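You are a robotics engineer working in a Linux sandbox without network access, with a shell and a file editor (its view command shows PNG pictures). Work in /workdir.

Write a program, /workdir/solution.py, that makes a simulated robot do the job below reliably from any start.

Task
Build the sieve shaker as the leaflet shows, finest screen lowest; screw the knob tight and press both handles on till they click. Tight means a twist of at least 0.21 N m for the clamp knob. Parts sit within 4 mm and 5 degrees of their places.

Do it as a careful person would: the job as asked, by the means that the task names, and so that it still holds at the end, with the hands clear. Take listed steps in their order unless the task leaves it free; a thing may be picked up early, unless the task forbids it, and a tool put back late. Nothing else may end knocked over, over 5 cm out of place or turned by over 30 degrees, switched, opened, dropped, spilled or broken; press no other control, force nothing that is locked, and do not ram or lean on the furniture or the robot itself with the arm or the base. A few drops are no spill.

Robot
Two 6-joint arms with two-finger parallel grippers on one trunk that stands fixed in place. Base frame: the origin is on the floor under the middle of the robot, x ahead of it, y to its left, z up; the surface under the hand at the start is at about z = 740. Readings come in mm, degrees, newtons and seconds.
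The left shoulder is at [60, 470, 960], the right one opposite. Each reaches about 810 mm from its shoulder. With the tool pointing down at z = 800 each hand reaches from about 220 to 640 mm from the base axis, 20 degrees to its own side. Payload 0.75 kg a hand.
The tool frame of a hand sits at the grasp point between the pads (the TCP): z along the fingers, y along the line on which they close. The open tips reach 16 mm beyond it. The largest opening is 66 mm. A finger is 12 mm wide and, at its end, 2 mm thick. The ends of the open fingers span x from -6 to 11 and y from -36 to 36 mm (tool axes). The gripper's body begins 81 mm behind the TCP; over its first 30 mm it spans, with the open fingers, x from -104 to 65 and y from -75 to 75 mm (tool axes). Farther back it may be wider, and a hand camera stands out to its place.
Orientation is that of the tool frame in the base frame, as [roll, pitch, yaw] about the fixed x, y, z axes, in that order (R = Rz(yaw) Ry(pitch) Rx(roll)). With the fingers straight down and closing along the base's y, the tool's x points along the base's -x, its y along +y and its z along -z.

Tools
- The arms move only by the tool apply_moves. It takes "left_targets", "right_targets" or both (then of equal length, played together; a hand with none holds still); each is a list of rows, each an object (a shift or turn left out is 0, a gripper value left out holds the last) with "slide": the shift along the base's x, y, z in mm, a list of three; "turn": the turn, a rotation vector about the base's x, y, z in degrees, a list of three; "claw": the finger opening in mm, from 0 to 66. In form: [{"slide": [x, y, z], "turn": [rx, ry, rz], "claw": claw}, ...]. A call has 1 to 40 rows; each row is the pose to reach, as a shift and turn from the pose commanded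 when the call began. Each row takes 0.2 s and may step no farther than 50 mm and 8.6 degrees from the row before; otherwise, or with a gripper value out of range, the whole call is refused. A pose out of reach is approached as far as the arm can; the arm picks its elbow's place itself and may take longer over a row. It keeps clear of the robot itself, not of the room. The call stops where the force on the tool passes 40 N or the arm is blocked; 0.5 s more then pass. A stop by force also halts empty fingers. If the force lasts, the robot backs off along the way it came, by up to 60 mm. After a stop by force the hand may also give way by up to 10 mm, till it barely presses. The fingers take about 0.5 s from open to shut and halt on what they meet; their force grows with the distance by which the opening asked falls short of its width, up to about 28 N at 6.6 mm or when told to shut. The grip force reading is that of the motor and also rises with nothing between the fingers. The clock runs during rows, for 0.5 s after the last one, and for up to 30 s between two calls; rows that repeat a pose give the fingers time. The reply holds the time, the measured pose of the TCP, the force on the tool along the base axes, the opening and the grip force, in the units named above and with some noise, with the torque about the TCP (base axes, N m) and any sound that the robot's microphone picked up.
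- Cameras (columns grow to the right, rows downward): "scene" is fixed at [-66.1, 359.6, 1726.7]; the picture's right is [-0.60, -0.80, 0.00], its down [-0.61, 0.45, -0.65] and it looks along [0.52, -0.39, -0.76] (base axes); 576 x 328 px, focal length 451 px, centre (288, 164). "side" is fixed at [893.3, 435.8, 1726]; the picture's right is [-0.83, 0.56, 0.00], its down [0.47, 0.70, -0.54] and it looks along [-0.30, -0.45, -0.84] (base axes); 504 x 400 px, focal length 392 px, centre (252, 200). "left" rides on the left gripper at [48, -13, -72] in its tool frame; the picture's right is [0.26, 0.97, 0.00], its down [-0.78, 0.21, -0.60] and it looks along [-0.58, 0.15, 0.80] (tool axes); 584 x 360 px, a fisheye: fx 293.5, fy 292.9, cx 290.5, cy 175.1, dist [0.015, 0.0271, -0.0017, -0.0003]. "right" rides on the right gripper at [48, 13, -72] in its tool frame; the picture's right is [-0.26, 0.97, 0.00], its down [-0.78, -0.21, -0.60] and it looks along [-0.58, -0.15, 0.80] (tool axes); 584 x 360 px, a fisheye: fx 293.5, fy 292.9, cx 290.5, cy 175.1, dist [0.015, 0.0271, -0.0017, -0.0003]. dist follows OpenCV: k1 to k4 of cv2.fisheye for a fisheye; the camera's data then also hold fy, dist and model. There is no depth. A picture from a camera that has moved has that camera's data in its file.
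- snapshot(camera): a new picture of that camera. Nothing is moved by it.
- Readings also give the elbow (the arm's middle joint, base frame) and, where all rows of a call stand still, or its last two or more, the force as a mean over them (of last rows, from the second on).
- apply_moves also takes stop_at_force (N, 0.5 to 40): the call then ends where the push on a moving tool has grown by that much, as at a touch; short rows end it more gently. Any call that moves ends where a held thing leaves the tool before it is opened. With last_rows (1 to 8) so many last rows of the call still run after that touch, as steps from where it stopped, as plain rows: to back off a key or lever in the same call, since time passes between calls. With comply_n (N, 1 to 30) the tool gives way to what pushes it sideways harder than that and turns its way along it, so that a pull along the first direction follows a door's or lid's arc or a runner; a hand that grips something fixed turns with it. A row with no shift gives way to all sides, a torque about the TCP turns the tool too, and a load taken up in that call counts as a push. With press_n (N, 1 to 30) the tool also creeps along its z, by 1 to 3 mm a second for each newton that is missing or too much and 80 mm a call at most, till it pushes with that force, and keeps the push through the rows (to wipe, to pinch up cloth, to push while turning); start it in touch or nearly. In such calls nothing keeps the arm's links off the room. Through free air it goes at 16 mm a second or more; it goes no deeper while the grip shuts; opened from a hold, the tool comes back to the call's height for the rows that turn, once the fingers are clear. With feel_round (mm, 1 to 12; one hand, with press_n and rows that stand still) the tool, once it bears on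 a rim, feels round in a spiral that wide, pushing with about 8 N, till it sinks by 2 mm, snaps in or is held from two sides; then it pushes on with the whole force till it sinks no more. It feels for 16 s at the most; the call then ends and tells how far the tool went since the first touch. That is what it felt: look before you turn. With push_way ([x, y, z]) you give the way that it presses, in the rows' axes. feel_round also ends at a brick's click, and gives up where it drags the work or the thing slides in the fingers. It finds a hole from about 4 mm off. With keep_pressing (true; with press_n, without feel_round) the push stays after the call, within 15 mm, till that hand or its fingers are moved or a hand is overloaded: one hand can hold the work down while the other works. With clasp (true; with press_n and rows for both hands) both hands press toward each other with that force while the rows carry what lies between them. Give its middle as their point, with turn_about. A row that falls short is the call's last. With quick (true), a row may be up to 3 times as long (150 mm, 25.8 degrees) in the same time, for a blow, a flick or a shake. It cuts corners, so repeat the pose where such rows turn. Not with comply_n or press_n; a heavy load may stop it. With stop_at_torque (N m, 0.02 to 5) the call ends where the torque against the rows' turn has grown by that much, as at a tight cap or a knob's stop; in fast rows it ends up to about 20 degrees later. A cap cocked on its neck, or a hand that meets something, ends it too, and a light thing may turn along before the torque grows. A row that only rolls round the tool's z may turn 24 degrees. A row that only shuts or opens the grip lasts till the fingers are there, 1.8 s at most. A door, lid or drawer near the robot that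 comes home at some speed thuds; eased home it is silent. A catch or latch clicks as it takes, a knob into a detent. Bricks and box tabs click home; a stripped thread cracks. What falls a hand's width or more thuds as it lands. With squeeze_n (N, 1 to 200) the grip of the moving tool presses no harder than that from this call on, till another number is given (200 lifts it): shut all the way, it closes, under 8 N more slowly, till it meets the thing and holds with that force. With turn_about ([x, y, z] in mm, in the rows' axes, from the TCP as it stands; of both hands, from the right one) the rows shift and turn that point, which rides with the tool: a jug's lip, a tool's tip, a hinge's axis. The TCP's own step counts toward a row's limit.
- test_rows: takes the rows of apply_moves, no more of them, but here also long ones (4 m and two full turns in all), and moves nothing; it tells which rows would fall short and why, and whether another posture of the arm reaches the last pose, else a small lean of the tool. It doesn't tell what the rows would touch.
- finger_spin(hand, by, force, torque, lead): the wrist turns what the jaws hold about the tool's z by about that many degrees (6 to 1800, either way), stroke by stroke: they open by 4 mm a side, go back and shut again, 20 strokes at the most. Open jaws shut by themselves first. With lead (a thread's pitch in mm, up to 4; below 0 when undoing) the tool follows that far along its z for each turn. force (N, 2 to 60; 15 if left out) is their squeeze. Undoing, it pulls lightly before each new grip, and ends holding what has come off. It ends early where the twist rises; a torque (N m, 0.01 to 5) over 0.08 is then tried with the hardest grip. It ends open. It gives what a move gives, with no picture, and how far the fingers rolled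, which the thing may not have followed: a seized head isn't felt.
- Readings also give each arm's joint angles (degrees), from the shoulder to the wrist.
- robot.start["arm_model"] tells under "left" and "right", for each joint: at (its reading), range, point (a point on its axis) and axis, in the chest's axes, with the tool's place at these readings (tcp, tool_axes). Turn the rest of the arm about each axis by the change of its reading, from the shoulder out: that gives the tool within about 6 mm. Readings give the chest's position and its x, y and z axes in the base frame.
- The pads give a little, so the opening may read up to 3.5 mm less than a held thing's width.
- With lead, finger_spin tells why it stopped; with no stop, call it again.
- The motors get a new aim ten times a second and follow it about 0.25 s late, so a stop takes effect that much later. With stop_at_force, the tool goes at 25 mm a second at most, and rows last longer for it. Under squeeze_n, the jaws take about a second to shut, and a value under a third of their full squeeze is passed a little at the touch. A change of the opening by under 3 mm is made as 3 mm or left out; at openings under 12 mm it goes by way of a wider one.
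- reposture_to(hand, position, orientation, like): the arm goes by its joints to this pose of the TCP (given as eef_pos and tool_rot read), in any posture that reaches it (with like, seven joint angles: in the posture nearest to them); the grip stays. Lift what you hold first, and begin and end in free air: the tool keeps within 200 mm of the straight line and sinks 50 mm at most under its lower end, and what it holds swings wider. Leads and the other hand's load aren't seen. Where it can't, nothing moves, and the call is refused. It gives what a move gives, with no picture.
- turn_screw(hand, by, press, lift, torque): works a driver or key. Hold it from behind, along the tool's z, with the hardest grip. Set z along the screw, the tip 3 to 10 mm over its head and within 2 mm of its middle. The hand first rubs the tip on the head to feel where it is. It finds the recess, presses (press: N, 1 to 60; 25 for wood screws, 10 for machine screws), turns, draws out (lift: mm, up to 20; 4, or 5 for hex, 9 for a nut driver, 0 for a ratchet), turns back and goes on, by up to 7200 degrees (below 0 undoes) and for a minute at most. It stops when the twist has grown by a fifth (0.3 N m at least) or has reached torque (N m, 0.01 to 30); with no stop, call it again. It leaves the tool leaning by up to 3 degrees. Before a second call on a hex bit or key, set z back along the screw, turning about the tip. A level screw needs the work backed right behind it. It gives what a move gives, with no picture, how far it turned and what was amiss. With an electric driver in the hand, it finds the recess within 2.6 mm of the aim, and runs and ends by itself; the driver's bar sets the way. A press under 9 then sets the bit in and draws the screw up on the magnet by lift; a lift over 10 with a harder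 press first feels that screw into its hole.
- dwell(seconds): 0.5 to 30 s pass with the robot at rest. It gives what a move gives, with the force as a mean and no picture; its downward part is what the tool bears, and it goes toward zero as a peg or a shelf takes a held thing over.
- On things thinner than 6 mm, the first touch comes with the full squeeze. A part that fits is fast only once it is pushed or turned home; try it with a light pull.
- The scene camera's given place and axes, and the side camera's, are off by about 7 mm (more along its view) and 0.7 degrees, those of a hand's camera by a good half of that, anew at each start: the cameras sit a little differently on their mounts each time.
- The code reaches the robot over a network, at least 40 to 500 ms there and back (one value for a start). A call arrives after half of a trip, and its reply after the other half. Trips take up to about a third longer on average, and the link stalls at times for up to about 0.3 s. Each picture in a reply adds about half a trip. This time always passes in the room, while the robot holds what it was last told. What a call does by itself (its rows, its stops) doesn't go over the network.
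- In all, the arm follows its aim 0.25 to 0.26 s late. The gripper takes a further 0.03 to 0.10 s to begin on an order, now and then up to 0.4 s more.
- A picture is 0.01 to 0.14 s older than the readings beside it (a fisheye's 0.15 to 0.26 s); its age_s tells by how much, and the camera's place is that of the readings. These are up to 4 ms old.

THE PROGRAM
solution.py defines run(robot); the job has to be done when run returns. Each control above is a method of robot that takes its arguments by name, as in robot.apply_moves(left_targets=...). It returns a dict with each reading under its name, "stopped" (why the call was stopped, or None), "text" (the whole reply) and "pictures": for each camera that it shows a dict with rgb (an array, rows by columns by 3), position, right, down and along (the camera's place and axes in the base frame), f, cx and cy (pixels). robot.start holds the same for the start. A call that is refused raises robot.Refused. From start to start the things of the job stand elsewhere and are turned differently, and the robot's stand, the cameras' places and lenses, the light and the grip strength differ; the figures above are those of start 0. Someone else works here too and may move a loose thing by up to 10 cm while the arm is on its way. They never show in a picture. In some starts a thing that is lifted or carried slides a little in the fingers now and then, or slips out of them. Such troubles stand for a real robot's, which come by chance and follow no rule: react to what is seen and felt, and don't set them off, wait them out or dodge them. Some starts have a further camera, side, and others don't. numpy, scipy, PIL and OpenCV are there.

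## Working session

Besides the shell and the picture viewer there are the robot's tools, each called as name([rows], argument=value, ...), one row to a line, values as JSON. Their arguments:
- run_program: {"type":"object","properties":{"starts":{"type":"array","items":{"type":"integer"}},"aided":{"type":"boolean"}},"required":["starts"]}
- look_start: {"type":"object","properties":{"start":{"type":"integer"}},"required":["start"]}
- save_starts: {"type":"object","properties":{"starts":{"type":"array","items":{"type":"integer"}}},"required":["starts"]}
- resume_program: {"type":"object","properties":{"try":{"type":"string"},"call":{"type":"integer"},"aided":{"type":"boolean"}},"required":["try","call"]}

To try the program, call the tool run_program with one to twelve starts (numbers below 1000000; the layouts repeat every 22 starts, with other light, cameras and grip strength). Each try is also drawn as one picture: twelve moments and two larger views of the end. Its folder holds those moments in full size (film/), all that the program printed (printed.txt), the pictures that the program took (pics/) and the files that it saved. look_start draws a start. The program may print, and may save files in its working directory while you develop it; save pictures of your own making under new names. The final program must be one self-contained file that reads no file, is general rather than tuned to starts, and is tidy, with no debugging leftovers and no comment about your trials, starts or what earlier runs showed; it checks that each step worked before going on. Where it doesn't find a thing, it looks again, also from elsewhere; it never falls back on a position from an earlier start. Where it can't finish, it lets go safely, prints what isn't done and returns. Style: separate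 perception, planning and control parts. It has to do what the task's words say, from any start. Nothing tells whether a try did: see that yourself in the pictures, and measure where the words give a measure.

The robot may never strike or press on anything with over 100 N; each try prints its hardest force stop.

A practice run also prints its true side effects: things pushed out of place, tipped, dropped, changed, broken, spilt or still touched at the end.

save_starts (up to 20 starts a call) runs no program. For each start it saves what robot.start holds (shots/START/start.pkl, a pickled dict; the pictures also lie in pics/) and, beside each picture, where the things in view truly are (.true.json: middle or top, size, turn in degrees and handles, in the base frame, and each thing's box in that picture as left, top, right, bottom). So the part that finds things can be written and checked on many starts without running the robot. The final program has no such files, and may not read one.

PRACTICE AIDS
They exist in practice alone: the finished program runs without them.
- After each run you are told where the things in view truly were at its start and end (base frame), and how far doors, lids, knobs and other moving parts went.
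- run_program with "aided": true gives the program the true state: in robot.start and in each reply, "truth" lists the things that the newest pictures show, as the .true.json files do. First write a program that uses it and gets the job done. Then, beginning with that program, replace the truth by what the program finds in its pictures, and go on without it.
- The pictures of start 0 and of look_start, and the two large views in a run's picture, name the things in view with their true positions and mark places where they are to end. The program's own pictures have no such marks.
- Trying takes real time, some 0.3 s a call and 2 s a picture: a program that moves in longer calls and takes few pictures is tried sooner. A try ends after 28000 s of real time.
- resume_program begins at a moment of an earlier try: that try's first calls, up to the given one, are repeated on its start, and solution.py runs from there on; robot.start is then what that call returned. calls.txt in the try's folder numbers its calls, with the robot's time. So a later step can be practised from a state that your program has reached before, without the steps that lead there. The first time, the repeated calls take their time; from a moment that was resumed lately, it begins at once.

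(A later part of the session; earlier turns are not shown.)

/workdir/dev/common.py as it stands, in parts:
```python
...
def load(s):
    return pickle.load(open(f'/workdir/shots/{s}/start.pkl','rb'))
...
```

run_program(starts=[9,11,12,13,14,15,16,17], aided=true)

```text
start 9: the program ran to its end; ended at 985 s after 470 calls; force stops 0; side effects: none; picture: runs/024_start9/film.png
truly, at the start (base frame, mm): shaker base middle [567.0, -94.0, 837.0], turned -86.0 degrees; catch pan middle [407.0, 110.0, 755.0], turned -104.0 degrees; fine screen middle [583.0, -515.0, 755.0], turned -98.0 degrees; wooden hoop middle [663.0, 335.0, 755.0], turned -116.0 degrees; medium screen middle [422.0, 274.0, 755.0], turned -114.0 degrees; wooden hoop middle [422.0, -506.0, 755.0], turned -117.0 degrees; coarse screen middle [439.0, -309.0, 755.0], turned -97.0 degrees; wooden hoop middle [636.0, 114.0, 755.0], turned -88.0 degrees; shaker cover middle [721.0, -332.0, 754.0], turned -76.0 degrees; thick washer middle [429.0, -72.0, 745.0], turned -88.0 degrees; clamp knob middle [426.0, -129.0, 754.0], turned -96.0 degrees; wooden handle middle [424.0, -11.0, 776.0], turned -84.0 degrees; wooden handle middle [425.0, -190.0, 776.0], turned -117.0 degrees
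truly, at the end (base frame, mm): shaker base middle [560.0, -343.0, 837.0], turned -94.0 degrees; catch pan middle [560.0, -343.0, 775.0], turned -86.0 degrees; fine screen middle [560.0, -343.0, 800.0], turned -74.0 degrees; wooden hoop middle [560.0, -345.0, 877.0], turned -160.0 degrees; medium screen middle [560.0, -343.0, 834.0], turned -107.0 degrees; wooden hoop middle [559.0, -344.0, 843.0], turned -73.0 degrees; coarse screen middle [559.0, -344.0, 868.0], turned -80.0 degrees; wooden hoop middle [560.0, -343.0, 809.0], turned 160.0 degrees; shaker cover middle [559.0, -343.0, 900.0], turned -91.0 degrees; thick washer middle [559.0, -343.0, 920.0], turned -136.0 degrees; clamp knob middle [560.0, -343.0, 939.0], turned -49.0 degrees; wooden handle middle [553.0, -443.0, 796.0], turned -72.0 degrees; wooden handle middle [567.0, -243.0, 796.0], turned -169.0 degrees
DONE

start 11: the program ran to its end; ended at 931 s after 472 calls; force stops 0; side effects: none; picture: runs/024_start11/film.png
truly, at the start (base frame, mm): shaker base middle [592.0, -126.0, 837.0], turned -86.0 degrees; catch pan middle [424.0, 125.0, 755.0], turned -114.0 degrees; fine screen middle [641.0, -510.0, 755.0], turned -125.0 degrees; wooden hoop middle [672.0, 320.0, 755.0], turned -101.0 degrees; medium screen middle [472.0, 322.0, 755.0], turned -114.0 degrees; wooden hoop middle [449.0, -509.0, 755.0], turned -64.0 degrees; coarse screen middle [429.0, -343.0, 755.0], turned -83.0 degrees; wooden hoop middle [638.0, 156.0, 755.0], turned -105.0 degrees; shaker cover middle [640.0, -337.0, 754.0], turned -87.0 degrees; thick washer middle [409.0, -96.0, 745.0], turned -76.0 degrees; clamp knob middle [473.0, -146.0, 754.0], turned -59.0 degrees; wooden handle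 middle [402.0, -3.0, 776.0], turned -130.0 degrees; wooden handle middle [398.0, -146.0, 776.0], turned -89.0 degrees
truly, at the end (base frame, mm): shaker base middle [569.0, -370.0, 837.0], turned -97.0 degrees; catch pan middle [569.0, -370.0, 775.0], turned -151.0 degrees; fine screen middle [569.0, -370.0, 800.0], turned -98.0 degrees; wooden hoop middle [569.0, -371.0, 877.0], turned 150.0 degrees; medium screen middle [569.0, -370.0, 834.0], turned 173.0 degrees; wooden hoop middle [569.0, -371.0, 843.0], turned -41.0 degrees; coarse screen middle [569.0, -370.0, 868.0], turned -140.0 degrees; wooden hoop middle [569.0, -370.0, 809.0], turned 87.0 degrees; shaker cover middle [569.0, -370.0, 900.0], turned -67.0 degrees; thick washer middle [569.0, -370.0, 920.0], turned -40.0 degrees; clamp knob middle [569.0, -370.0, 939.0], turned 22.0 degrees; wooden handle middle [557.0, -469.0, 796.0], turned -122.0 degrees; wooden handle middle [581.0, -271.0, 796.0], turned -152.0 degrees
DONE

start 12: the program ran to its end; ended at 873 s after 489 calls; force stops 0; side effects: none; picture: runs/024_start12/film.png
truly, at the start (base frame, mm): shaker base middle [579.0, -83.0, 837.0], turned -90.0 degrees; catch pan middle [459.0, 141.0, 755.0], turned -73.0 degrees; fine screen middle [641.0, -479.0, 755.0], turned -99.0 degrees; wooden hoop middle [644.0, 270.0, 755.0], turned -98.0 degrees; medium screen middle [474.0, 332.0, 755.0], turned -87.0 degrees; wooden hoop middle [492.0, -530.0, 755.0], turned -89.0 degrees; coarse screen middle [481.0, -321.0, 755.0], turned -107.0 degrees; wooden hoop middle [675.0, 121.0, 755.0], turned -96.0 degrees; shaker cover middle [636.0, -294.0, 754.0], turned -88.0 degrees; thick washer middle [459.0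, -52.0, 745.0], turned -98.0 degrees; clamp knob middle [420.0, -128.0, 754.0], turned -93.0 degrees; wooden handle middle [387.0, -65.0, 776.0], turned -94.0 degrees; wooden handle middle [475.0, -186.0, 776.0], turned -81.0 degrees
truly, at the end (base frame, mm): shaker base middle [564.0, -366.0, 837.0], turned -93.0 degrees; catch pan middle [564.0, -366.0, 775.0], turned -105.0 degrees; fine screen middle [564.0, -365.0, 800.0], turned -63.0 degrees; wooden hoop middle [564.0, -366.0, 843.0], turned -156.0 degrees; medium screen middle [564.0, -365.0, 834.0], turned -29.0 degrees; wooden hoop middle [564.0, -367.0, 877.0], turned -52.0 degrees; coarse screen middle [564.0, -366.0, 868.0], turned -82.0 degrees; wooden hoop middle [564.0, -366.0, 809.0], turned -77.0 degrees; shaker cover middle [564.0, -366.0, 900.0], turned -24.0 degrees; thick washer middle [564.0, -366.0, 920.0], turned -141.0 degrees; clamp knob middle [564.0, -366.0, 939.0], turned -85.0 degrees; wooden handle middle [560.0, -466.0, 796.0], turned -135.0 degrees; wooden handle middle [569.0, -266.0, 796.0], turned -122.0 degrees
DONE

start 13: the program ran to its end; ended at 980 s after 483 calls; force stops 0; side effects: none; picture: runs/024_start13/film.png
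truly, at the start (base frame, mm): shaker base middle [605.0, -116.0, 837.0], turned -82.0 degrees; catch pan middle [452.0, 114.0, 755.0], turned -73.0 degrees; fine screen middle [622.0, -496.0, 755.0], turned -95.0 degrees; wooden hoop middle [650.0, 326.0, 755.0], turned -60.0 degrees; medium screen middle [490.0, 264.0, 755.0], turned -94.0 degrees; wooden hoop middle [403.0, -509.0, 755.0], turned -57.0 degrees; coarse screen middle [462.0, -336.0, 755.0], turned -88.0 degrees; wooden hoop middle [675.0, 140.0, 755.0], turned -90.0 degrees; shaker cover middle [628.0, -350.0, 754.0], turned -91.0 degrees; thick washer middle [475.0, -61.0, 745.0], turned -62.0 degrees; clamp knob middle [430.0, -137.0, 754.0], turned -93.0 degrees; wooden handle middle [398.0, -29.0, 776.0], turned -104.0 degrees; wooden handle middle [448.0, -214.0, 776.0], turned -121.0 degrees
truly, at the end (base frame, mm): shaker base middle [576.0, -370.0, 837.0], turned -100.0 degrees; catch pan middle [575.0, -370.0, 775.0], turned -126.0 degrees; fine screen middle [576.0, -369.0, 800.0], turned -81.0 degrees; wooden hoop middle [575.0, -370.0, 843.0], turned -140.0 degrees; medium screen middle [575.0, -370.0, 834.0], turned -88.0 degrees; wooden hoop middle [575.0, -370.0, 877.0], turned -61.0 degrees; coarse screen middle [575.0, -370.0, 868.0], turned -141.0 degrees; wooden hoop middle [576.0, -370.0, 809.0], turned -88.0 degrees; shaker cover middle [576.0, -370.0, 900.0], turned -65.0 degrees; thick washer middle [576.0, -370.0, 920.0], turned -110.0 degrees; clamp knob middle [576.0, -370.0, 939.0], turned -51.0 degrees; wooden handle middle [559.0, -468.0, 796.0], turned -156.0 degrees; wooden handle middle [593.0, -271.0, 796.0], turned -171.0 degrees
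DONE

start 14: the program ran to its end; ended at 878 s after 469 calls; force stops 0; side effects: none; picture: runs/024_start14/film.png
truly, at the start (base frame, mm): shaker base middle [573.0, -81.0, 837.0], turned -88.0 degrees; catch pan middle [400.0, 117.0, 755.0], turned -109.0 degrees; fine screen middle [688.0, -527.0, 755.0], turned -91.0 degrees; wooden hoop middle [640.0, 293.0, 755.0], turned -112.0 degrees; medium screen middle [399.0, 295.0, 755.0], turned -112.0 degrees; wooden hoop middle [463.0, -518.0, 755.0], turned -117.0 degrees; coarse screen middle [485.0, -337.0, 755.0], turned -102.0 degrees; wooden hoop middle [614.0, 130.0, 755.0], turned -96.0 degrees; shaker cover middle [643.0, -332.0, 754.0], turned -89.0 degrees; thick washer middle [448.0, -84.0, 745.0], turned -92.0 degrees; clamp knob middle [431.0, -136.0, 754.0], turned -90.0 degrees; wooden handle middle [419.0, -7.0, 776.0], turned -79.0 degrees; wooden handle middle [450.0, -190.0, 776.0], turned -96.0 degrees
truly, at the end (base frame, mm): shaker base middle [565.0, -341.0, 837.0], turned -96.0 degrees; catch pan middle [564.0, -341.0, 775.0], turned -155.0 degrees; fine screen middle [565.0, -341.0, 800.0], turned -58.0 degrees; wooden hoop middle [564.0, -340.0, 843.0], turned 136.0 degrees; medium screen middle [565.0, -340.0, 834.0], turned -90.0 degrees; wooden hoop middle [564.0, -341.0, 877.0], turned -89.0 degrees; coarse screen middle [564.0, -340.0, 868.0], turned -129.0 degrees; wooden hoop middle [564.0, -341.0, 809.0], turned -176.0 degrees; shaker cover middle [565.0, -340.0, 900.0], turned -30.0 degrees; thick washer middle [565.0, -340.0, 920.0], turned -138.0 degrees; clamp knob middle [565.0, -341.0, 939.0], turned -84.0 degrees; wooden handle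 middle [555.0, -440.0, 796.0], turned -68.0 degrees; wooden handle middle [575.0, -241.0, 796.0], turned -147.0 degrees
DONE

start 15: the program ran to its end; ended at 949 s after 475 calls; force stops 0; side effects: none; picture: runs/024_start15/film.png
truly, at the start (base frame, mm): shaker base middle [611.0, -109.0, 837.0], turned -108.0 degrees; catch pan middle [444.0, 105.0, 755.0], turned -93.0 degrees; fine screen middle [712.0, -512.0, 755.0], turned -89.0 degrees; wooden hoop middle [681.0, 315.0, 755.0], turned -103.0 degrees; medium screen middle [436.0, 298.0, 755.0], turned -97.0 degrees; wooden hoop middle [477.0, -528.0, 755.0], turned -73.0 degrees; coarse screen middle [419.0, -355.0, 755.0], turned -93.0 degrees; wooden hoop middle [602.0, 114.0, 755.0], turned -82.0 degrees; shaker cover middle [646.0, -348.0, 754.0], turned -88.0 degrees; thick washer middle [452.0, -55.0, 745.0], turned -77.0 degrees; clamp knob middle [477.0, -157.0, 754.0], turned -95.0 degrees; wooden handle middle [387.0, -102.0, 776.0], turned -106.0 degrees; wooden handle middle [403.0, -186.0, 776.0], turned -66.0 degrees
truly, at the end (base frame, mm): shaker base middle [581.0, -402.0, 837.0], turned -101.0 degrees; catch pan middle [580.0, -402.0, 775.0], turned -55.0 degrees; fine screen middle [581.0, -402.0, 800.0], turned -104.0 degrees; wooden hoop middle [581.0, -402.0, 843.0], turned -142.0 degrees; medium screen middle [580.0, -402.0, 834.0], turned 105.0 degrees; wooden hoop middle [580.0, -403.0, 877.0], turned -35.0 degrees; coarse screen middle [580.0, -403.0, 868.0], turned -133.0 degrees; wooden hoop middle [581.0, -402.0, 809.0], turned -98.0 degrees; shaker cover middle [580.0, -403.0, 900.0], turned -99.0 degrees; thick washer middle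 [580.0, -403.0, 920.0], turned -3.0 degrees; clamp knob middle [581.0, -402.0, 939.0], turned -53.0 degrees; wooden handle middle [561.0, -500.0, 796.0], turned -97.0 degrees; wooden handle middle [600.0, -304.0, 796.0], turned -131.0 degrees
DONE

start 16: the program ran to its end; ended at 951 s after 490 calls; force stops 0; side effects: none; picture: runs/024_start16/film.png
truly, at the start (base frame, mm): shaker base middle [625.0, -98.0, 837.0], turned -90.0 degrees; catch pan middle [400.0, 140.0, 755.0], turned -117.0 degrees; fine screen middle [653.0, -512.0, 755.0], turned -81.0 degrees; wooden hoop middle [669.0, 325.0, 755.0], turned -113.0 degrees; medium screen middle [425.0, 316.0, 755.0], turned -127.0 degrees; wooden hoop middle [456.0, -496.0, 755.0], turned -77.0 degrees; coarse screen middle [437.0, -320.0, 755.0], turned -72.0 degrees; wooden hoop middle [633.0, 168.0, 755.0], turned -98.0 degrees; shaker cover middle [643.0, -334.0, 754.0], turned -104.0 degrees; thick washer middle [465.0, -103.0, 745.0], turned -70.0 degrees; clamp knob middle [525.0, -117.0, 754.0], turned -84.0 degrees; wooden handle middle [411.0, -71.0, 776.0], turned -82.0 degrees; wooden handle middle [474.0, -188.0, 776.0], turned -64.0 degrees
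truly, at the end (base frame, mm): shaker base middle [590.0, -406.0, 837.0], turned -101.0 degrees; catch pan middle [591.0, -406.0, 775.0], turned -105.0 degrees; fine screen middle [590.0, -406.0, 800.0], turned -57.0 degrees; wooden hoop middle [591.0, -405.0, 843.0], turned 173.0 degrees; medium screen middle [590.0, -405.0, 834.0], turned 44.0 degrees; wooden hoop middle [590.0, -406.0, 877.0], turned -66.0 degrees; coarse screen middle [590.0, -405.0, 868.0], turned -66.0 degrees; wooden hoop middle [590.0, -406.0, 809.0], turned -91.0 degrees; shaker cover middle [590.0, -405.0, 900.0], turned -70.0 degrees; thick washer middle [590.0, -405.0, 920.0], turned -140.0 degrees; clamp knob middle [590.0, -406.0, 939.0], turned -30.0 degrees; wooden handle middle [571.0, -504.0, 796.0], turned -77.0 degrees; wooden handle middle [609.0, -308.0, 796.0], turned -113.0 degrees
DONE

start 17: the program ran to its end; ended at 984 s after 471 calls; force stops 0; side effects: none; picture: runs/024_start17/film.png
truly, at the start (base frame, mm): shaker base middle [592.0, -124.0, 837.0], turned -93.0 degrees; catch pan middle [461.0, 116.0, 755.0], turned -59.0 degrees; fine screen middle [656.0, -501.0, 755.0], turned -85.0 degrees; wooden hoop middle [683.0, 295.0, 755.0], turned -69.0 degrees; medium screen middle [460.0, 315.0, 755.0], turned -88.0 degrees; wooden hoop middle [480.0, -468.0, 755.0], turned -87.0 degrees; coarse screen middle [473.0, -328.0, 755.0], turned -90.0 degrees; wooden hoop middle [641.0, 115.0, 755.0], turned -87.0 degrees; shaker cover middle [707.0, -335.0, 754.0], turned -84.0 degrees; thick washer middle [488.0, -71.0, 745.0], turned -111.0 degrees; clamp knob middle [427.0, -148.0, 754.0], turned -110.0 degrees; wooden handle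 middle [391.0, -45.0, 776.0], turned -85.0 degrees; wooden handle middle [492.0, -193.0, 776.0], turned -97.0 degrees
truly, at the end (base frame, mm): shaker base middle [563.0, -370.0, 837.0], turned -95.0 degrees; catch pan middle [563.0, -369.0, 775.0], turned -121.0 degrees; fine screen middle [562.0, -370.0, 800.0], turned -111.0 degrees; wooden hoop middle [563.0, -372.0, 877.0], turned -109.0 degrees; medium screen middle [563.0, -371.0, 834.0], turned -123.0 degrees; wooden hoop middle [563.0, -372.0, 843.0], turned -54.0 degrees; coarse screen middle [563.0, -371.0, 868.0], turned -128.0 degrees; wooden hoop middle [562.0, -370.0, 809.0], turned 165.0 degrees; shaker cover middle [563.0, -371.0, 900.0], turned -44.0 degrees; thick washer middle [563.0, -371.0, 920.0], turned -103.0 degrees; clamp knob middle [563.0, -370.0, 939.0], turned -30.0 degrees; wooden handle middle [555.0, -470.0, 796.0], turned -76.0 degrees; wooden handle middle [571.0, -270.0, 796.0], turned -138.0 degrees
DONE
```

```bash
cd /workdir; for s in 9 11 12 13 14 15 16 17; do echo "== $s"; grep -E "TROUBLE|MOVED|CATCH|NO PATH|RAKE|found|#| last " runs/024_start$s/notes.txt | cut -c1-220; grep -E " tight " runs/024_start$s/notes.txt | tail -12 | awk '{printf "%s %s %s %s | ", $1,$3,$4,$5} END {print ""}'; done
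```

```text
== 9
441 # heard: snap
465 # heard: snap
469 last knob off=(-0.25 -0.09 -0.05) e=(0.54 0.82)
469 last handle off=(-0.17 -0.07 -0.27) e=(0.75 0.53)
469 last handle off=(-0.51 -0.00 -0.40) e=(0.64 0.83)
469 == state last look t=981
414 tw=0.39 q=-36.36 lag=2.62 | 415 tw=0.52 q=-28.99 lag=3.25 | 
== 11
444 # heard: snap
467 # heard: snap
471 last knob off=(0.24 -0.05 0.06) e=(0.57 0.82)
471 last handle off=(-0.10 -0.21 -0.16) e=(0.83 0.58)
471 last handle off=(-0.25 -0.35 -0.50) e=(0.69 0.76)
471 == state last look t=928
416 tw=0.30 q=-53.46 lag=2.30 | 417 tw=0.42 q=-45.75 lag=2.59 | 418 tw=0.54 q=-38.45 lag=3.28 | 
== 12
460 # heard: snap
484 # heard: snap
488 last knob off=(-0.08 0.21 -0.34) e=(0.63 0.82)
488 last handle off=(-0.09 -0.02 -0.52) e=(0.77 0.62)
488 last handle off=(-0.01 -0.17 -0.30) e=(0.64 0.79)
488 == state last look t=870
433 tw=0.35 q=-60.13 lag=2.37 | 434 tw=0.41 q=-52.83 lag=3.08 | 
== 13
152 found hoop at=(598.8 411.9 740.0) tilt=0.00
152 MOVED hoop left (45, 1) d=(-48.1 83.6 0.00)
454 # heard: snap
478 # heard: snap
482 last knob off=(-0.10 -0.37 0.06) e=(0.60 0.82)
482 last handle off=(0.21 -0.07 -0.60) e=(0.77 1.00)
482 last handle off=(-0.19 -0.32 0.29) e=(0.68 0.89)
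482 == state last look t=977
427 tw=0.51 q=-33.14 lag=3.20 | 428 tw=0.63 q=-25.86 lag=3.93 | 
== 14
440 # heard: snap
464 # heard: snap
468 last knob off=(1.03 -0.14 -0.10) e=(0.61 0.82)
468 last handle off=(0.20 0.01 -0.43) e=(0.84 0.50)
468 last handle off=(-0.06 -0.18 -0.02) e=(0.76 0.87)
468 == state last look t=874
414 tw=0.39 q=-56.45 lag=2.59 | 415 tw=0.48 q=-49.32 lag=3.46 | 
== 15
446 # heard: snap
470 # heard: snap
474 last knob off=(0.02 -0.39 0.06) e=(0.55 0.82)
474 last handle off=(0.55 -0.37 -0.30) e=(0.74 0.71)
474 last handle off=(-0.21 -0.35 -0.07) e=(0.72 0.81)
474 == state last look t=945
419 tw=0.48 q=-33.96 lag=3.23 | 420 tw=0.61 q=-26.94 lag=4.21 | 
== 16
111 MOVED medium screen left (45, 0) d=(-61.2 -10.9 0.00)
462 # heard: snap
485 # heard: snap
489 last knob off=(0.92 -0.39 -0.11) e=(0.61 0.82)
489 last handle off=(0.09 -0.31 -0.14) e=(0.74 1.00)
489 last handle off=(0.00 -0.31 -0.29) e=(0.68 0.79)
489 == state last look t=947
434 tw=0.37 q=-61.12 lag=2.54 | 435 tw=0.49 q=-53.80 lag=3.23 | 
== 17
442 # heard: snap
466 # heard: snap
470 last knob off=(-0.54 -0.30 -0.16) e=(0.59 0.83)
470 last handle off=(-0.12 -0.07 -0.38) e=(0.76 0.51)
470 last handle off=(-0.42 -0.16 -0.46) e=(0.64 0.88)
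470 == state last look t=981
414 tw=0.36 q=-58.13 lag=2.59 | 415 tw=0.45 q=-50.59 lag=3.05 | 
```

```bash
cd /workdir; ls runs/024_start9; cat runs/024_start9/printed.txt | head; tail -5 runs/024_start9/calls.txt; python - <<'E'
import pickle
f,L=pickle.load(open('/workdir/runs/024_start9/log.pkl','rb'))
for r in L[::-1]:
    if r.get('truth'):
        for t in r['truth']: print(t)
        break
E
```

```text
calls.txt
film
film.png
log.pkl
notes.txt
pics
printed.txt
solution.py
state_107.pkl
state_143.pkl
state_161.pkl
state_183.pkl
state_216.pkl
state_237.pkl
state_253.pkl
state_28.pkl
state_418.pkl
state_420.pkl
state_436.pkl
state_443.pkl
state_459.pkl
state_467.pkl
state_469.pkl
state_51.pkl
state_72.pkl
DONE
466 976.0 s apply_moves
467 977.6 s apply_moves
468 981.1 s apply_moves
469 981.5 s snapshot
470 984.9 s apply_moves
{'name': 'shaker base', 'centre': [560.0, -343.0, 837.0], 'size': [250.0, 125.0, 195.0], 'yaw': -94.0, 'tilt': 0, 'foot_top_z': [740.0, 935.0]}
{'name': 'catch pan', 'centre': [560.0, -343.0, 775.0], 'size': [110.0, 110.0, 30.0], 'yaw': -86.0, 'tilt': 0, 'foot_top_z': [760.0, 790.0]}
{'name': 'fine screen', 'centre': [560.0, -343.0, 800.0], 'size': [121.0, 121.0, 31.0], 'yaw': -74.0, 'tilt': 0, 'foot_top_z': [785.0, 816.0]}
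{'name': 'wooden hoop', 'centre': [560.0, -345.0, 877.0], 'size': [110.0, 110.0, 30.0], 'yaw': -160.0, 'tilt': 0, 'foot_top_z': [862.0, 892.0]}
{'name': 'medium screen', 'centre': [560.0, -343.0, 834.0], 'size': [121.0, 121.0, 31.0], 'yaw': -107.0, 'tilt': 0, 'foot_top_z': [819.0, 850.0]}
{'name': 'wooden hoop', 'centre': [559.0, -344.0, 843.0], 'size': [110.0, 110.0, 30.0], 'yaw': -73.0, 'tilt': 0, 'foot_top_z': [828.0, 858.0]}
{'name': 'coarse screen', 'centre': [559.0, -344.0, 868.0], 'size': [121.0, 121.0, 31.0], 'yaw': -80.0, 'tilt': 0, 'foot_top_z': [853.0, 884.0]}
{'name': 'wooden hoop', 'centre': [560.0, -343.0, 809.0], 'size': [110.0, 110.0, 30.0], 'yaw': 160.0, 'tilt': 0, 'foot_top_z': [794.0, 824.0]}
{'name': 'shaker cover', 'centre': [559.0, -343.0, 900.0], 'size': [121.0, 121.0, 29.0], 'yaw': -91.0, 'tilt': 0, 'foot_top_z': [886.0, 915.0]}
{'name': 'thick washer', 'centre': [559.0, -343.0, 920.0], 'size': [28.0, 27.0, 10.0], 'yaw': -136.0, 'tilt': 0, 'foot_top_z': [915.0, 925.0]}
{'name': 'clamp knob', 'centre': [560.0, -343.0, 939.0], 'size': [33.0, 38.0, 29.0], 'yaw': -49.0, 'tilt': 0, 'foot_top_z': [925.0, 954.0]}
{'name': 'wooden handle', 'centre': [553.0, -443.0, 796.0], 'size': [29.0, 29.0, 72.0], 'yaw': -72.0, 'tilt': 0, 'foot_top_z': [760.0, 832.0]}
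{'name': 'wooden handle', 'centre': [567.0, -243.0, 796.0], 'size': [29.0, 29.0, 72.0], 'yaw': -169.0, 'tilt': 0, 'foot_top_z': [760.0, 832.0]}
```

run_program(starts=[18,19,20,21,100,101,102,103,104,105,106,107], aided=true)

```text
start 18: the program ran to its end; ended at 964 s after 479 calls; force stops 0; side effects: none; picture: runs/025_start18/film.png
truly, at the start (base frame, mm): shaker base middle [582.0, -97.0, 837.0], turned -97.0 degrees; catch pan middle [496.0, 128.0, 755.0], turned -96.0 degrees; fine screen middle [777.0, -477.0, 755.0], turned -92.0 degrees; wooden hoop middle [728.0, 276.0, 755.0], turned -83.0 degrees; medium screen middle [566.0, 349.0, 755.0], turned -61.0 degrees; wooden hoop middle [437.0, -520.0, 755.0], turned -72.0 degrees; coarse screen middle [494.0, -326.0, 755.0], turned -101.0 degrees; wooden hoop middle [651.0, 127.0, 755.0], turned -80.0 degrees; shaker cover middle [647.0, -332.0, 754.0], turned -92.0 degrees; thick washer middle [425.0, -44.0, 745.0], turned -91.0 degrees; clamp knob middle [456.0, -120.0, 754.0], turned -65.0 degrees; wooden handle middle [459.0, 30.0, 776.0], turned -121.0 degrees; wooden handle middle [458.0, -190.0, 776.0], turned -76.0 degrees
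truly, at the end (base frame, mm): shaker base middle [573.0, -353.0, 837.0], turned -97.0 degrees; catch pan middle [573.0, -353.0, 775.0], turned -114.0 degrees; fine screen middle [573.0, -353.0, 800.0], turned -107.0 degrees; wooden hoop middle [573.0, -353.0, 843.0], turned -29.0 degrees; medium screen middle [573.0, -353.0, 834.0], turned -126.0 degrees; wooden hoop middle [573.0, -354.0, 877.0], turned -36.0 degrees; coarse screen middle [573.0, -353.0, 868.0], turned -75.0 degrees; wooden hoop middle [573.0, -353.0, 809.0], turned -133.0 degrees; shaker cover middle [573.0, -353.0, 900.0], turned -53.0 degrees; thick washer middle [573.0, -353.0, 920.0], turned -66.0 degrees; clamp knob middle [573.0, -353.0, 939.0], turned -26.0 degrees; wooden handle middle [560.0, -452.0, 796.0], turned -110.0 degrees; wooden handle middle [585.0, -254.0, 796.0], turned -128.0 degrees
DONE

start 19: the program ran to its end; ended at 952 s after 485 calls; force stops 0; side effects: none; picture: runs/025_start19/film.png
truly, at the start (base frame, mm): shaker base middle [589.0, -73.0, 837.0], turned -94.0 degrees; catch pan middle [482.0, 143.0, 755.0], turned -93.0 degrees; fine screen middle [623.0, -509.0, 755.0], turned -109.0 degrees; wooden hoop middle [628.0, 330.0, 755.0], turned -96.0 degrees; medium screen middle [482.0, 287.0, 755.0], turned -89.0 degrees; wooden hoop middle [429.0, -496.0, 755.0], turned -62.0 degrees; coarse screen middle [494.0, -308.0, 755.0], turned -96.0 degrees; wooden hoop middle [650.0, 160.0, 755.0], turned -118.0 degrees; shaker cover middle [638.0, -303.0, 754.0], turned -91.0 degrees; thick washer middle [420.0, -104.0, 745.0], turned -67.0 degrees; clamp knob middle [482.0, -138.0, 754.0], turned -104.0 degrees; wooden handle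 middle [482.0, 0.0, 776.0], turned -75.0 degrees; wooden handle middle [461.0, -205.0, 776.0], turned -115.0 degrees; shaker leaflet middle [839.0, -192.0, 873.0], turned -98.0 degrees
truly, at the end (base frame, mm): shaker base middle [578.0, -351.0, 837.0], turned -98.0 degrees; catch pan middle [578.0, -351.0, 775.0], turned -65.0 degrees; fine screen middle [579.0, -351.0, 800.0], turned -68.0 degrees; wooden hoop middle [579.0, -350.0, 843.0], turned 157.0 degrees; medium screen middle [578.0, -350.0, 834.0], turned -131.0 degrees; wooden hoop middle [578.0, -351.0, 877.0], turned -41.0 degrees; coarse screen middle [578.0, -350.0, 868.0], turned -73.0 degrees; wooden hoop middle [578.0, -350.0, 809.0], turned 164.0 degrees; shaker cover middle [578.0, -350.0, 900.0], turned -49.0 degrees; thick washer middle [578.0, -350.0, 920.0], turned -40.0 degrees; clamp knob middle [578.0, -351.0, 939.0], turned -25.0 degrees; wooden handle middle [564.0, -450.0, 796.0], turned -62.0 degrees; wooden handle middle [592.0, -252.0, 796.0], turned -164.0 degrees
DONE

start 20: the program ran to its end; ended at 927 s after 477 calls; force stops 0; side effects: none; picture: runs/025_start20/film.png
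truly, at the start (base frame, mm): shaker base middle [612.0, -117.0, 837.0], turned -103.0 degrees; catch pan middle [457.0, 121.0, 755.0], turned -91.0 degrees; fine screen middle [670.0, -494.0, 755.0], turned -77.0 degrees; wooden hoop middle [715.0, 312.0, 755.0], turned -96.0 degrees; medium screen middle [385.0, 295.0, 755.0], turned -74.0 degrees; wooden hoop middle [452.0, -513.0, 755.0], turned -65.0 degrees; coarse screen middle [444.0, -348.0, 755.0], turned -89.0 degrees; wooden hoop middle [629.0, 142.0, 755.0], turned -85.0 degrees; shaker cover middle [640.0, -335.0, 754.0], turned -90.0 degrees; thick washer middle [414.0, -50.0, 745.0], turned -111.0 degrees; clamp knob middle [470.0, -131.0, 754.0], turned -60.0 degrees; wooden handle middle [463.0, 25.0, 776.0], turned -87.0 degrees; wooden handle middle [473.0, -213.0, 776.0], turned -79.0 degrees
truly, at the end (base frame, mm): shaker base middle [578.0, -417.0, 837.0], turned -100.0 degrees; catch pan middle [578.0, -417.0, 775.0], turned -53.0 degrees; fine screen middle [578.0, -416.0, 800.0], turned -84.0 degrees; wooden hoop middle [579.0, -417.0, 877.0], turned 100.0 degrees; medium screen middle [578.0, -416.0, 834.0], turned -104.0 degrees; wooden hoop middle [578.0, -416.0, 843.0], turned -27.0 degrees; coarse screen middle [579.0, -416.0, 868.0], turned -60.0 degrees; wooden hoop middle [578.0, -417.0, 809.0], turned 170.0 degrees; shaker cover middle [579.0, -416.0, 900.0], turned -43.0 degrees; thick washer middle [579.0, -416.0, 920.0], turned -166.0 degrees; clamp knob middle [578.0, -417.0, 939.0], turned 25.0 degrees; wooden handle middle [562.0, -515.0, 796.0], turned -83.0 degrees; wooden handle middle [595.0, -318.0, 796.0], turned -125.0 degrees
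DONE

start 21: the program ran to its end; ended at 922 s after 480 calls; force stops 0; side effects: none; picture: runs/025_start21/film.png
truly, at the start (base frame, mm): shaker base middle [619.0, -96.0, 837.0], turned -103.0 degrees; catch pan middle [459.0, 103.0, 755.0], turned -91.0 degrees; fine screen middle [611.0, -493.0, 755.0], turned -101.0 degrees; wooden hoop middle [667.0, 291.0, 755.0], turned -117.0 degrees; medium screen middle [495.0, 280.0, 755.0], turned -73.0 degrees; wooden hoop middle [412.0, -490.0, 755.0], turned -76.0 degrees; coarse screen middle [400.0, -320.0, 755.0], turned -102.0 degrees; wooden hoop middle [689.0, 115.0, 755.0], turned -86.0 degrees; shaker cover middle [653.0, -320.0, 754.0], turned -82.0 degrees; thick washer middle [430.0, -49.0, 745.0], turned -95.0 degrees; clamp knob middle [492.0, -189.0, 754.0], turned -83.0 degrees; wooden handle middle [378.0, -73.0, 776.0], turned -68.0 degrees; wooden handle middle [435.0, -188.0, 776.0], turned -59.0 degrees
truly, at the end (base frame, mm): shaker base middle [584.0, -408.0, 837.0], turned -102.0 degrees; catch pan middle [584.0, -408.0, 775.0], turned -54.0 degrees; fine screen middle [584.0, -408.0, 800.0], turned -63.0 degrees; wooden hoop middle [583.0, -409.0, 843.0], turned -178.0 degrees; medium screen middle [583.0, -408.0, 834.0], turned -110.0 degrees; wooden hoop middle [583.0, -409.0, 877.0], turned -21.0 degrees; coarse screen middle [583.0, -408.0, 868.0], turned -71.0 degrees; wooden hoop middle [584.0, -408.0, 809.0], turned -32.0 degrees; shaker cover middle [583.0, -408.0, 900.0], turned -32.0 degrees; thick washer middle [583.0, -408.0, 920.0], turned 179.0 degrees; clamp knob middle [584.0, -408.0, 939.0], turned 27.0 degrees; wooden handle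 middle [563.0, -506.0, 796.0], turned -66.0 degrees; wooden handle middle [604.0, -310.0, 796.0], turned -118.0 degrees
DONE

start 100: the program ran to its end; ended at 844 s after 487 calls; force stops 0; side effects: none; picture: runs/025_start100/film.png
truly, at the start (base frame, mm): shaker base middle [579.0, -83.0, 837.0], turned -90.0 degrees; catch pan middle [459.0, 141.0, 755.0], turned -73.0 degrees; fine screen middle [641.0, -479.0, 755.0], turned -99.0 degrees; wooden hoop middle [644.0, 270.0, 755.0], turned -98.0 degrees; medium screen middle [474.0, 332.0, 755.0], turned -87.0 degrees; wooden hoop middle [492.0, -530.0, 755.0], turned -89.0 degrees; coarse screen middle [481.0, -321.0, 755.0], turned -107.0 degrees; wooden hoop middle [675.0, 121.0, 755.0], turned -96.0 degrees; shaker cover middle [636.0, -294.0, 754.0], turned -88.0 degrees; thick washer middle [459.0, -52.0, 745.0], turned -98.0 degrees; clamp knob middle [420.0, -128.0, 754.0], turned -93.0 degrees; wooden handle middle [387.0, -65.0, 776.0], turned -94.0 degrees; wooden handle middle [475.0, -186.0, 776.0], turned -81.0 degrees
truly, at the end (base frame, mm): shaker base middle [573.0, -351.0, 837.0], turned -97.0 degrees; catch pan middle [573.0, -352.0, 775.0], turned -111.0 degrees; fine screen middle [573.0, -351.0, 800.0], turned -68.0 degrees; wooden hoop middle [572.0, -350.0, 843.0], turned -154.0 degrees; medium screen middle [573.0, -350.0, 834.0], turned -136.0 degrees; wooden hoop middle [572.0, -351.0, 877.0], turned -44.0 degrees; coarse screen middle [573.0, -350.0, 868.0], turned -87.0 degrees; wooden hoop middle [572.0, -351.0, 809.0], turned -84.0 degrees; shaker cover middle [572.0, -350.0, 900.0], turned -50.0 degrees; thick washer middle [572.0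, -350.0, 920.0], turned -149.0 degrees; clamp knob middle [573.0, -351.0, 939.0], turned -83.0 degrees; wooden handle middle [560.0, -450.0, 796.0], turned -84.0 degrees; wooden handle middle [586.0, -252.0, 796.0], turned -126.0 degrees
DONE

start 101: the program ran to its end; ended at 934 s after 469 calls; force stops 0; side effects: none; picture: runs/025_start101/film.png
truly, at the start (base frame, mm): shaker base middle [605.0, -116.0, 837.0], turned -82.0 degrees; catch pan middle [452.0, 114.0, 755.0], turned -73.0 degrees; fine screen middle [622.0, -496.0, 755.0], turned -95.0 degrees; wooden hoop middle [650.0, 326.0, 755.0], turned -60.0 degrees; medium screen middle [490.0, 264.0, 755.0], turned -94.0 degrees; wooden hoop middle [403.0, -509.0, 755.0], turned -57.0 degrees; coarse screen middle [462.0, -336.0, 755.0], turned -88.0 degrees; wooden hoop middle [675.0, 140.0, 755.0], turned -90.0 degrees; shaker cover middle [628.0, -350.0, 754.0], turned -91.0 degrees; thick washer middle [475.0, -61.0, 745.0], turned -62.0 degrees; clamp knob middle [430.0, -137.0, 754.0], turned -93.0 degrees; wooden handle middle [398.0, -29.0, 776.0], turned -104.0 degrees; wooden handle middle [448.0, -214.0, 776.0], turned -121.0 degrees
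truly, at the end (base frame, mm): shaker base middle [567.0, -369.0, 837.0], turned -95.0 degrees; catch pan middle [567.0, -370.0, 775.0], turned -120.0 degrees; fine screen middle [567.0, -370.0, 800.0], turned -131.0 degrees; wooden hoop middle [567.0, -369.0, 877.0], turned -125.0 degrees; medium screen middle [566.0, -369.0, 834.0], turned -84.0 degrees; wooden hoop middle [567.0, -370.0, 843.0], turned -45.0 degrees; coarse screen middle [567.0, -369.0, 868.0], turned -136.0 degrees; wooden hoop middle [567.0, -370.0, 809.0], turned -85.0 degrees; shaker cover middle [567.0, -369.0, 900.0], turned -62.0 degrees; thick washer middle [567.0, -369.0, 920.0], turned -105.0 degrees; clamp knob middle [567.0, -369.0, 939.0], turned -37.0 degrees; wooden handle middle [559.0, -469.0, 796.0], turned -156.0 degrees; wooden handle middle [575.0, -269.0, 796.0], turned -163.0 degrees
DONE

start 102: the program ran to its end; ended at 923 s after 475 calls; force stops 0; side effects: none; picture: runs/025_start102/film.png
truly, at the start (base frame, mm): shaker base middle [573.0, -81.0, 837.0], turned -88.0 degrees; catch pan middle [400.0, 117.0, 755.0], turned -109.0 degrees; fine screen middle [688.0, -527.0, 755.0], turned -91.0 degrees; wooden hoop middle [640.0, 293.0, 755.0], turned -112.0 degrees; medium screen middle [399.0, 295.0, 755.0], turned -112.0 degrees; wooden hoop middle [463.0, -518.0, 755.0], turned -117.0 degrees; coarse screen middle [485.0, -337.0, 755.0], turned -102.0 degrees; wooden hoop middle [614.0, 130.0, 755.0], turned -96.0 degrees; shaker cover middle [643.0, -332.0, 754.0], turned -89.0 degrees; thick washer middle [448.0, -84.0, 745.0], turned -92.0 degrees; clamp knob middle [431.0, -136.0, 754.0], turned -90.0 degrees; wooden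 handle middle [419.0, -7.0, 776.0], turned -79.0 degrees; wooden handle middle [450.0, -190.0, 776.0], turned -96.0 degrees
truly, at the end (base frame, mm): shaker base middle [565.0, -332.0, 837.0], turned -94.0 degrees; catch pan middle [564.0, -332.0, 775.0], turned -149.0 degrees; fine screen middle [564.0, -332.0, 800.0], turned -56.0 degrees; wooden hoop middle [564.0, -332.0, 843.0], turned 140.0 degrees; medium screen middle [565.0, -332.0, 834.0], turned -62.0 degrees; wooden hoop middle [565.0, -333.0, 877.0], turned -87.0 degrees; coarse screen middle [565.0, -332.0, 868.0], turned -78.0 degrees; wooden hoop middle [565.0, -332.0, 809.0], turned 159.0 degrees; shaker cover middle [565.0, -332.0, 900.0], turned -31.0 degrees; thick washer middle [565.0, -332.0, 920.0], turned -136.0 degrees; clamp knob middle [565.0, -332.0, 939.0], turned -85.0 degrees; wooden handle middle [557.0, -431.0, 796.0], turned -67.0 degrees; wooden handle middle [572.0, -232.0, 796.0], turned -141.0 degrees
DONE

start 103: the program ran to its end; ended at 867 s after 472 calls; force stops 0; side effects: none; picture: runs/025_start103/film.png
truly, at the start (base frame, mm): shaker base middle [611.0, -109.0, 837.0], turned -108.0 degrees; catch pan middle [444.0, 105.0, 755.0], turned -93.0 degrees; fine screen middle [712.0, -512.0, 755.0], turned -89.0 degrees; wooden hoop middle [681.0, 315.0, 755.0], turned -103.0 degrees; medium screen middle [436.0, 298.0, 755.0], turned -97.0 degrees; wooden hoop middle [477.0, -528.0, 755.0], turned -73.0 degrees; coarse screen middle [419.0, -355.0, 755.0], turned -93.0 degrees; wooden hoop middle [602.0, 114.0, 755.0], turned -82.0 degrees; shaker cover middle [646.0, -348.0, 754.0], turned -88.0 degrees; thick washer middle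 [452.0, -55.0, 745.0], turned -77.0 degrees; clamp knob middle [477.0, -157.0, 754.0], turned -95.0 degrees; wooden handle middle [387.0, -102.0, 776.0], turned -106.0 degrees; wooden handle middle [403.0, -186.0, 776.0], turned -66.0 degrees
truly, at the end (base frame, mm): shaker base middle [571.0, -401.0, 837.0], turned -100.0 degrees; catch pan middle [571.0, -402.0, 775.0], turned -50.0 degrees; fine screen middle [571.0, -402.0, 800.0], turned -104.0 degrees; wooden hoop middle [570.0, -403.0, 843.0], turned -151.0 degrees; medium screen middle [571.0, -402.0, 834.0], turned 151.0 degrees; wooden hoop middle [570.0, -402.0, 877.0], turned -31.0 degrees; coarse screen middle [571.0, -402.0, 868.0], turned -132.0 degrees; wooden hoop middle [570.0, -402.0, 809.0], turned -111.0 degrees; shaker cover middle [571.0, -402.0, 900.0], turned -79.0 degrees; thick washer middle [571.0, -402.0, 920.0], turned -2.0 degrees; clamp knob middle [571.0, -401.0, 939.0], turned -31.0 degrees; wooden handle middle [553.0, -500.0, 796.0], turned -95.0 degrees; wooden handle middle [589.0, -303.0, 796.0], turned -128.0 degrees
DONE

start 104: the program ran to its end; ended at 862 s after 488 calls; force stops 0; side effects: none; picture: runs/025_start104/film.png
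truly, at the start (base frame, mm): shaker base middle [625.0, -98.0, 837.0], turned -90.0 degrees; catch pan middle [400.0, 140.0, 755.0], turned -117.0 degrees; fine screen middle [653.0, -512.0, 755.0], turned -81.0 degrees; wooden hoop middle [669.0, 325.0, 755.0], turned -113.0 degrees; medium screen middle [425.0, 316.0, 755.0], turned -127.0 degrees; wooden hoop middle [456.0, -496.0, 755.0], turned -77.0 degrees; coarse screen middle [437.0, -320.0, 755.0], turned -72.0 degrees; wooden hoop middle [633.0, 168.0, 755.0], turned -98.0 degrees; shaker cover middle [643.0, -334.0, 754.0], turned -104.0 degrees; thick washer middle [465.0, -103.0, 745.0], turned -70.0 degrees; clamp knob middle [525.0, -117.0, 754.0], turned -84.0 degrees; wooden handle middle [411.0, -71.0, 776.0], turned -82.0 degrees; wooden handle middle [474.0, -188.0, 776.0], turned -64.0 degrees
truly, at the end (base frame, mm): shaker base middle [589.0, -415.0, 837.0], turned -103.0 degrees; catch pan middle [589.0, -415.0, 775.0], turned -107.0 degrees; fine screen middle [590.0, -415.0, 800.0], turned -121.0 degrees; wooden hoop middle [589.0, -414.0, 843.0], turned 170.0 degrees; medium screen middle [589.0, -414.0, 834.0], turned 116.0 degrees; wooden hoop middle [588.0, -415.0, 877.0], turned -69.0 degrees; coarse screen middle [589.0, -414.0, 868.0], turned -67.0 degrees; wooden hoop middle [589.0, -415.0, 809.0], turned -91.0 degrees; shaker cover middle [589.0, -414.0, 900.0], turned -76.0 degrees; thick washer middle [589.0, -414.0, 920.0], turned -121.0 degrees; clamp knob middle [589.0, -415.0, 939.0], turned -32.0 degrees; wooden handle middle [566.0, -512.0, 796.0], turned -73.0 degrees; wooden handle middle [612.0, -317.0, 796.0], turned -121.0 degrees
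DONE

start 105: the program ran to its end; ended at 902 s after 500 calls; force stops 0; side effects: none; picture: runs/025_start105/film.png
truly, at the start (base frame, mm): shaker base middle [592.0, -124.0, 837.0], turned -93.0 degrees; catch pan middle [461.0, 116.0, 755.0], turned -59.0 degrees; fine screen middle [655.0, -501.0, 755.0], turned -85.0 degrees; wooden hoop middle [684.0, 295.0, 755.0], turned -69.0 degrees; medium screen middle [461.0, 315.0, 755.0], turned -88.0 degrees; wooden hoop middle [480.0, -468.0, 755.0], turned -87.0 degrees; coarse screen middle [473.0, -328.0, 755.0], turned -90.0 degrees; wooden hoop middle [641.0, 115.0, 755.0], turned -87.0 degrees; shaker cover middle [707.0, -335.0, 754.0], turned -84.0 degrees; thick washer middle [488.0, -71.0, 745.0], turned -111.0 degrees; clamp knob middle [427.0, -148.0, 754.0], turned -110.0 degrees; wooden handle middle [391.0, -45.0, 776.0], turned -85.0 degrees; wooden handle middle [492.0, -193.0, 776.0], turned -97.0 degrees
truly, at the end (base frame, mm): shaker base middle [563.0, -369.0, 837.0], turned -96.0 degrees; catch pan middle [563.0, -369.0, 775.0], turned -122.0 degrees; fine screen middle [562.0, -369.0, 800.0], turned -112.0 degrees; wooden hoop middle [562.0, -370.0, 877.0], turned -116.0 degrees; medium screen middle [563.0, -369.0, 834.0], turned -138.0 degrees; wooden hoop middle [563.0, -370.0, 843.0], turned -54.0 degrees; coarse screen middle [563.0, -369.0, 868.0], turned -77.0 degrees; wooden hoop middle [562.0, -370.0, 809.0], turned 162.0 degrees; shaker cover middle [563.0, -369.0, 900.0], turned -106.0 degrees; thick washer middle [563.0, -370.0, 920.0], turned -115.0 degrees; clamp knob middle [563.0, -369.0, 939.0], turned -31.0 degrees; wooden handle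 middle [552.0, -468.0, 796.0], turned -77.0 degrees; wooden handle middle [574.0, -269.0, 796.0], turned -148.0 degrees
DONE

start 106: the program ran to its end; ended at 890 s after 489 calls; force stops 0; side effects: none; picture: runs/025_start106/film.png
truly, at the start (base frame, mm): shaker base middle [582.0, -97.0, 837.0], turned -97.0 degrees; catch pan middle [496.0, 128.0, 755.0], turned -96.0 degrees; fine screen middle [777.0, -477.0, 755.0], turned -92.0 degrees; wooden hoop middle [728.0, 276.0, 755.0], turned -83.0 degrees; medium screen middle [566.0, 349.0, 755.0], turned -61.0 degrees; wooden hoop middle [437.0, -520.0, 755.0], turned -72.0 degrees; coarse screen middle [494.0, -326.0, 755.0], turned -101.0 degrees; wooden hoop middle [651.0, 127.0, 755.0], turned -80.0 degrees; shaker cover middle [647.0, -332.0, 754.0], turned -92.0 degrees; thick washer middle [425.0, -44.0, 745.0], turned -91.0 degrees; clamp knob middle [456.0, -120.0, 754.0], turned -65.0 degrees; wooden handle middle [459.0, 30.0, 776.0], turned -121.0 degrees; wooden handle middle [458.0, -190.0, 776.0], turned -76.0 degrees
truly, at the end (base frame, mm): shaker base middle [570.0, -353.0, 837.0], turned -96.0 degrees; catch pan middle [570.0, -353.0, 775.0], turned -112.0 degrees; fine screen middle [571.0, -353.0, 800.0], turned -106.0 degrees; wooden hoop middle [570.0, -353.0, 843.0], turned -23.0 degrees; medium screen middle [570.0, -353.0, 834.0], turned -118.0 degrees; wooden hoop middle [570.0, -353.0, 877.0], turned -37.0 degrees; coarse screen middle [570.0, -353.0, 868.0], turned -73.0 degrees; wooden hoop middle [571.0, -352.0, 809.0], turned -10.0 degrees; shaker cover middle [570.0, -353.0, 900.0], turned -57.0 degrees; thick washer middle [570.0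, -353.0, 920.0], turned -66.0 degrees; clamp knob middle [570.0, -353.0, 939.0], turned -26.0 degrees; wooden handle middle [559.0, -452.0, 796.0], turned -110.0 degrees; wooden handle middle [581.0, -254.0, 796.0], turned -129.0 degrees
DONE

start 107: the program ran to its end; ended at 939 s after 501 calls; force stops 0; side effects: none; picture: runs/025_start107/film.png
truly, at the start (base frame, mm): shaker base middle [589.0, -73.0, 837.0], turned -94.0 degrees; catch pan middle [482.0, 143.0, 755.0], turned -93.0 degrees; fine screen middle [623.0, -509.0, 755.0], turned -109.0 degrees; wooden hoop middle [628.0, 330.0, 755.0], turned -96.0 degrees; medium screen middle [482.0, 287.0, 755.0], turned -89.0 degrees; wooden hoop middle [429.0, -497.0, 755.0], turned -62.0 degrees; coarse screen middle [494.0, -308.0, 755.0], turned -96.0 degrees; wooden hoop middle [650.0, 160.0, 755.0], turned -118.0 degrees; shaker cover middle [637.0, -303.0, 754.0], turned -91.0 degrees; thick washer middle [420.0, -104.0, 745.0], turned -67.0 degrees; clamp knob middle [481.0, -138.0, 754.0], turned -104.0 degrees; wooden handle middle [482.0, 0.0, 776.0], turned -75.0 degrees; wooden handle middle [461.0, -205.0, 776.0], turned -115.0 degrees
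truly, at the end (base frame, mm): shaker base middle [572.0, -348.0, 837.0], turned -94.0 degrees; catch pan middle [572.0, -348.0, 775.0], turned -25.0 degrees; fine screen middle [572.0, -347.0, 800.0], turned -66.0 degrees; wooden hoop middle [572.0, -348.0, 843.0], turned 167.0 degrees; medium screen middle [572.0, -349.0, 834.0], turned -67.0 degrees; wooden hoop middle [572.0, -350.0, 877.0], turned -16.0 degrees; coarse screen middle [572.0, -349.0, 868.0], turned -70.0 degrees; wooden hoop middle [572.0, -348.0, 809.0], turned 165.0 degrees; shaker cover middle [572.0, -349.0, 900.0], turned -49.0 degrees; thick washer middle [572.0, -349.0, 920.0], turned -35.0 degrees; clamp knob middle [572.0, -348.0, 939.0], turned -28.0 degrees; wooden handle middle [565.0, -448.0, 796.0], turned -50.0 degrees; wooden handle middle [579.0, -248.0, 796.0], turned -164.0 degrees
DONE
```

```bash
cd /workdir; for s in 18 19 20 21 100 101 102 103 104 105 106 107; do echo "== $s"; grep -E "TROUBLE|MOVED|CATCH|NO PATH|RAKE|found|#" runs/025_start$s/notes.txt | grep -v "heard: snap$" | cut -c1-220; grep -E " tight " runs/025_start$s/notes.txt | tail -12 | awk '{printf "%s %s %s | ", $1,$3,$4} END {print ""}'; done
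```

```text
== 18
424 tw=0.38 q=-54.48 | 425 tw=0.56 q=-47.16 | 
== 19
430 tw=0.40 q=-55.39 | 431 tw=0.50 q=-48.31 | 
== 20
420 tw=0.33 q=-59.45 | 421 tw=0.43 q=-52.23 | 
== 21
424 tw=0.37 q=-58.03 | 425 tw=0.54 q=-50.85 | 
== 100
433 tw=0.35 q=-60.37 | 434 tw=0.45 q=-53.07 | 
== 101
414 tw=0.31 q=-54.85 | 415 tw=0.41 q=-47.53 | 416 tw=0.56 q=-40.05 | 
== 102
125 MOVED medium screen right (45, 0) d=(36.6 43.7 0.00)
419 tw=0.42 q=-54.44 | 420 tw=0.55 q=-46.94 | 
== 103
416 tw=0.36 q=-57.57 | 417 tw=0.52 q=-50.34 | 
== 104
432 tw=0.36 q=-59.61 | 433 tw=0.48 q=-52.21 | 
== 105
192 # stopped in row 4 (left hand): the held thing left the tool; the commanded pose is now the measured one
192 TROUBLE the left arm was stopped: stopped in row 4 (left hand): the held thing left the tool; the commanded pose is now the measured one
202 found hoop at=(685.5 296.3 740.0) tilt=0.00
439 tw=0.27 q=-64.32 | 440 tw=0.35 q=-56.82 | 441 tw=0.46 q=-49.40 | 
== 106
433 tw=0.39 q=-55.02 | 434 tw=0.47 q=-48.00 | 
== 107
229 found hoop at=(498.9 -443.6 740.0) tilt=0.00
229 TROUBLE the fingers missed the hoop
442 tw=0.18 q=-74.78 | 443 tw=0.20 q=-66.97 | 444 tw=0.30 q=-59.47 | 445 tw=0.43 q=-52.16 | 446 tw=0.54 q=-44.78 | 
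```

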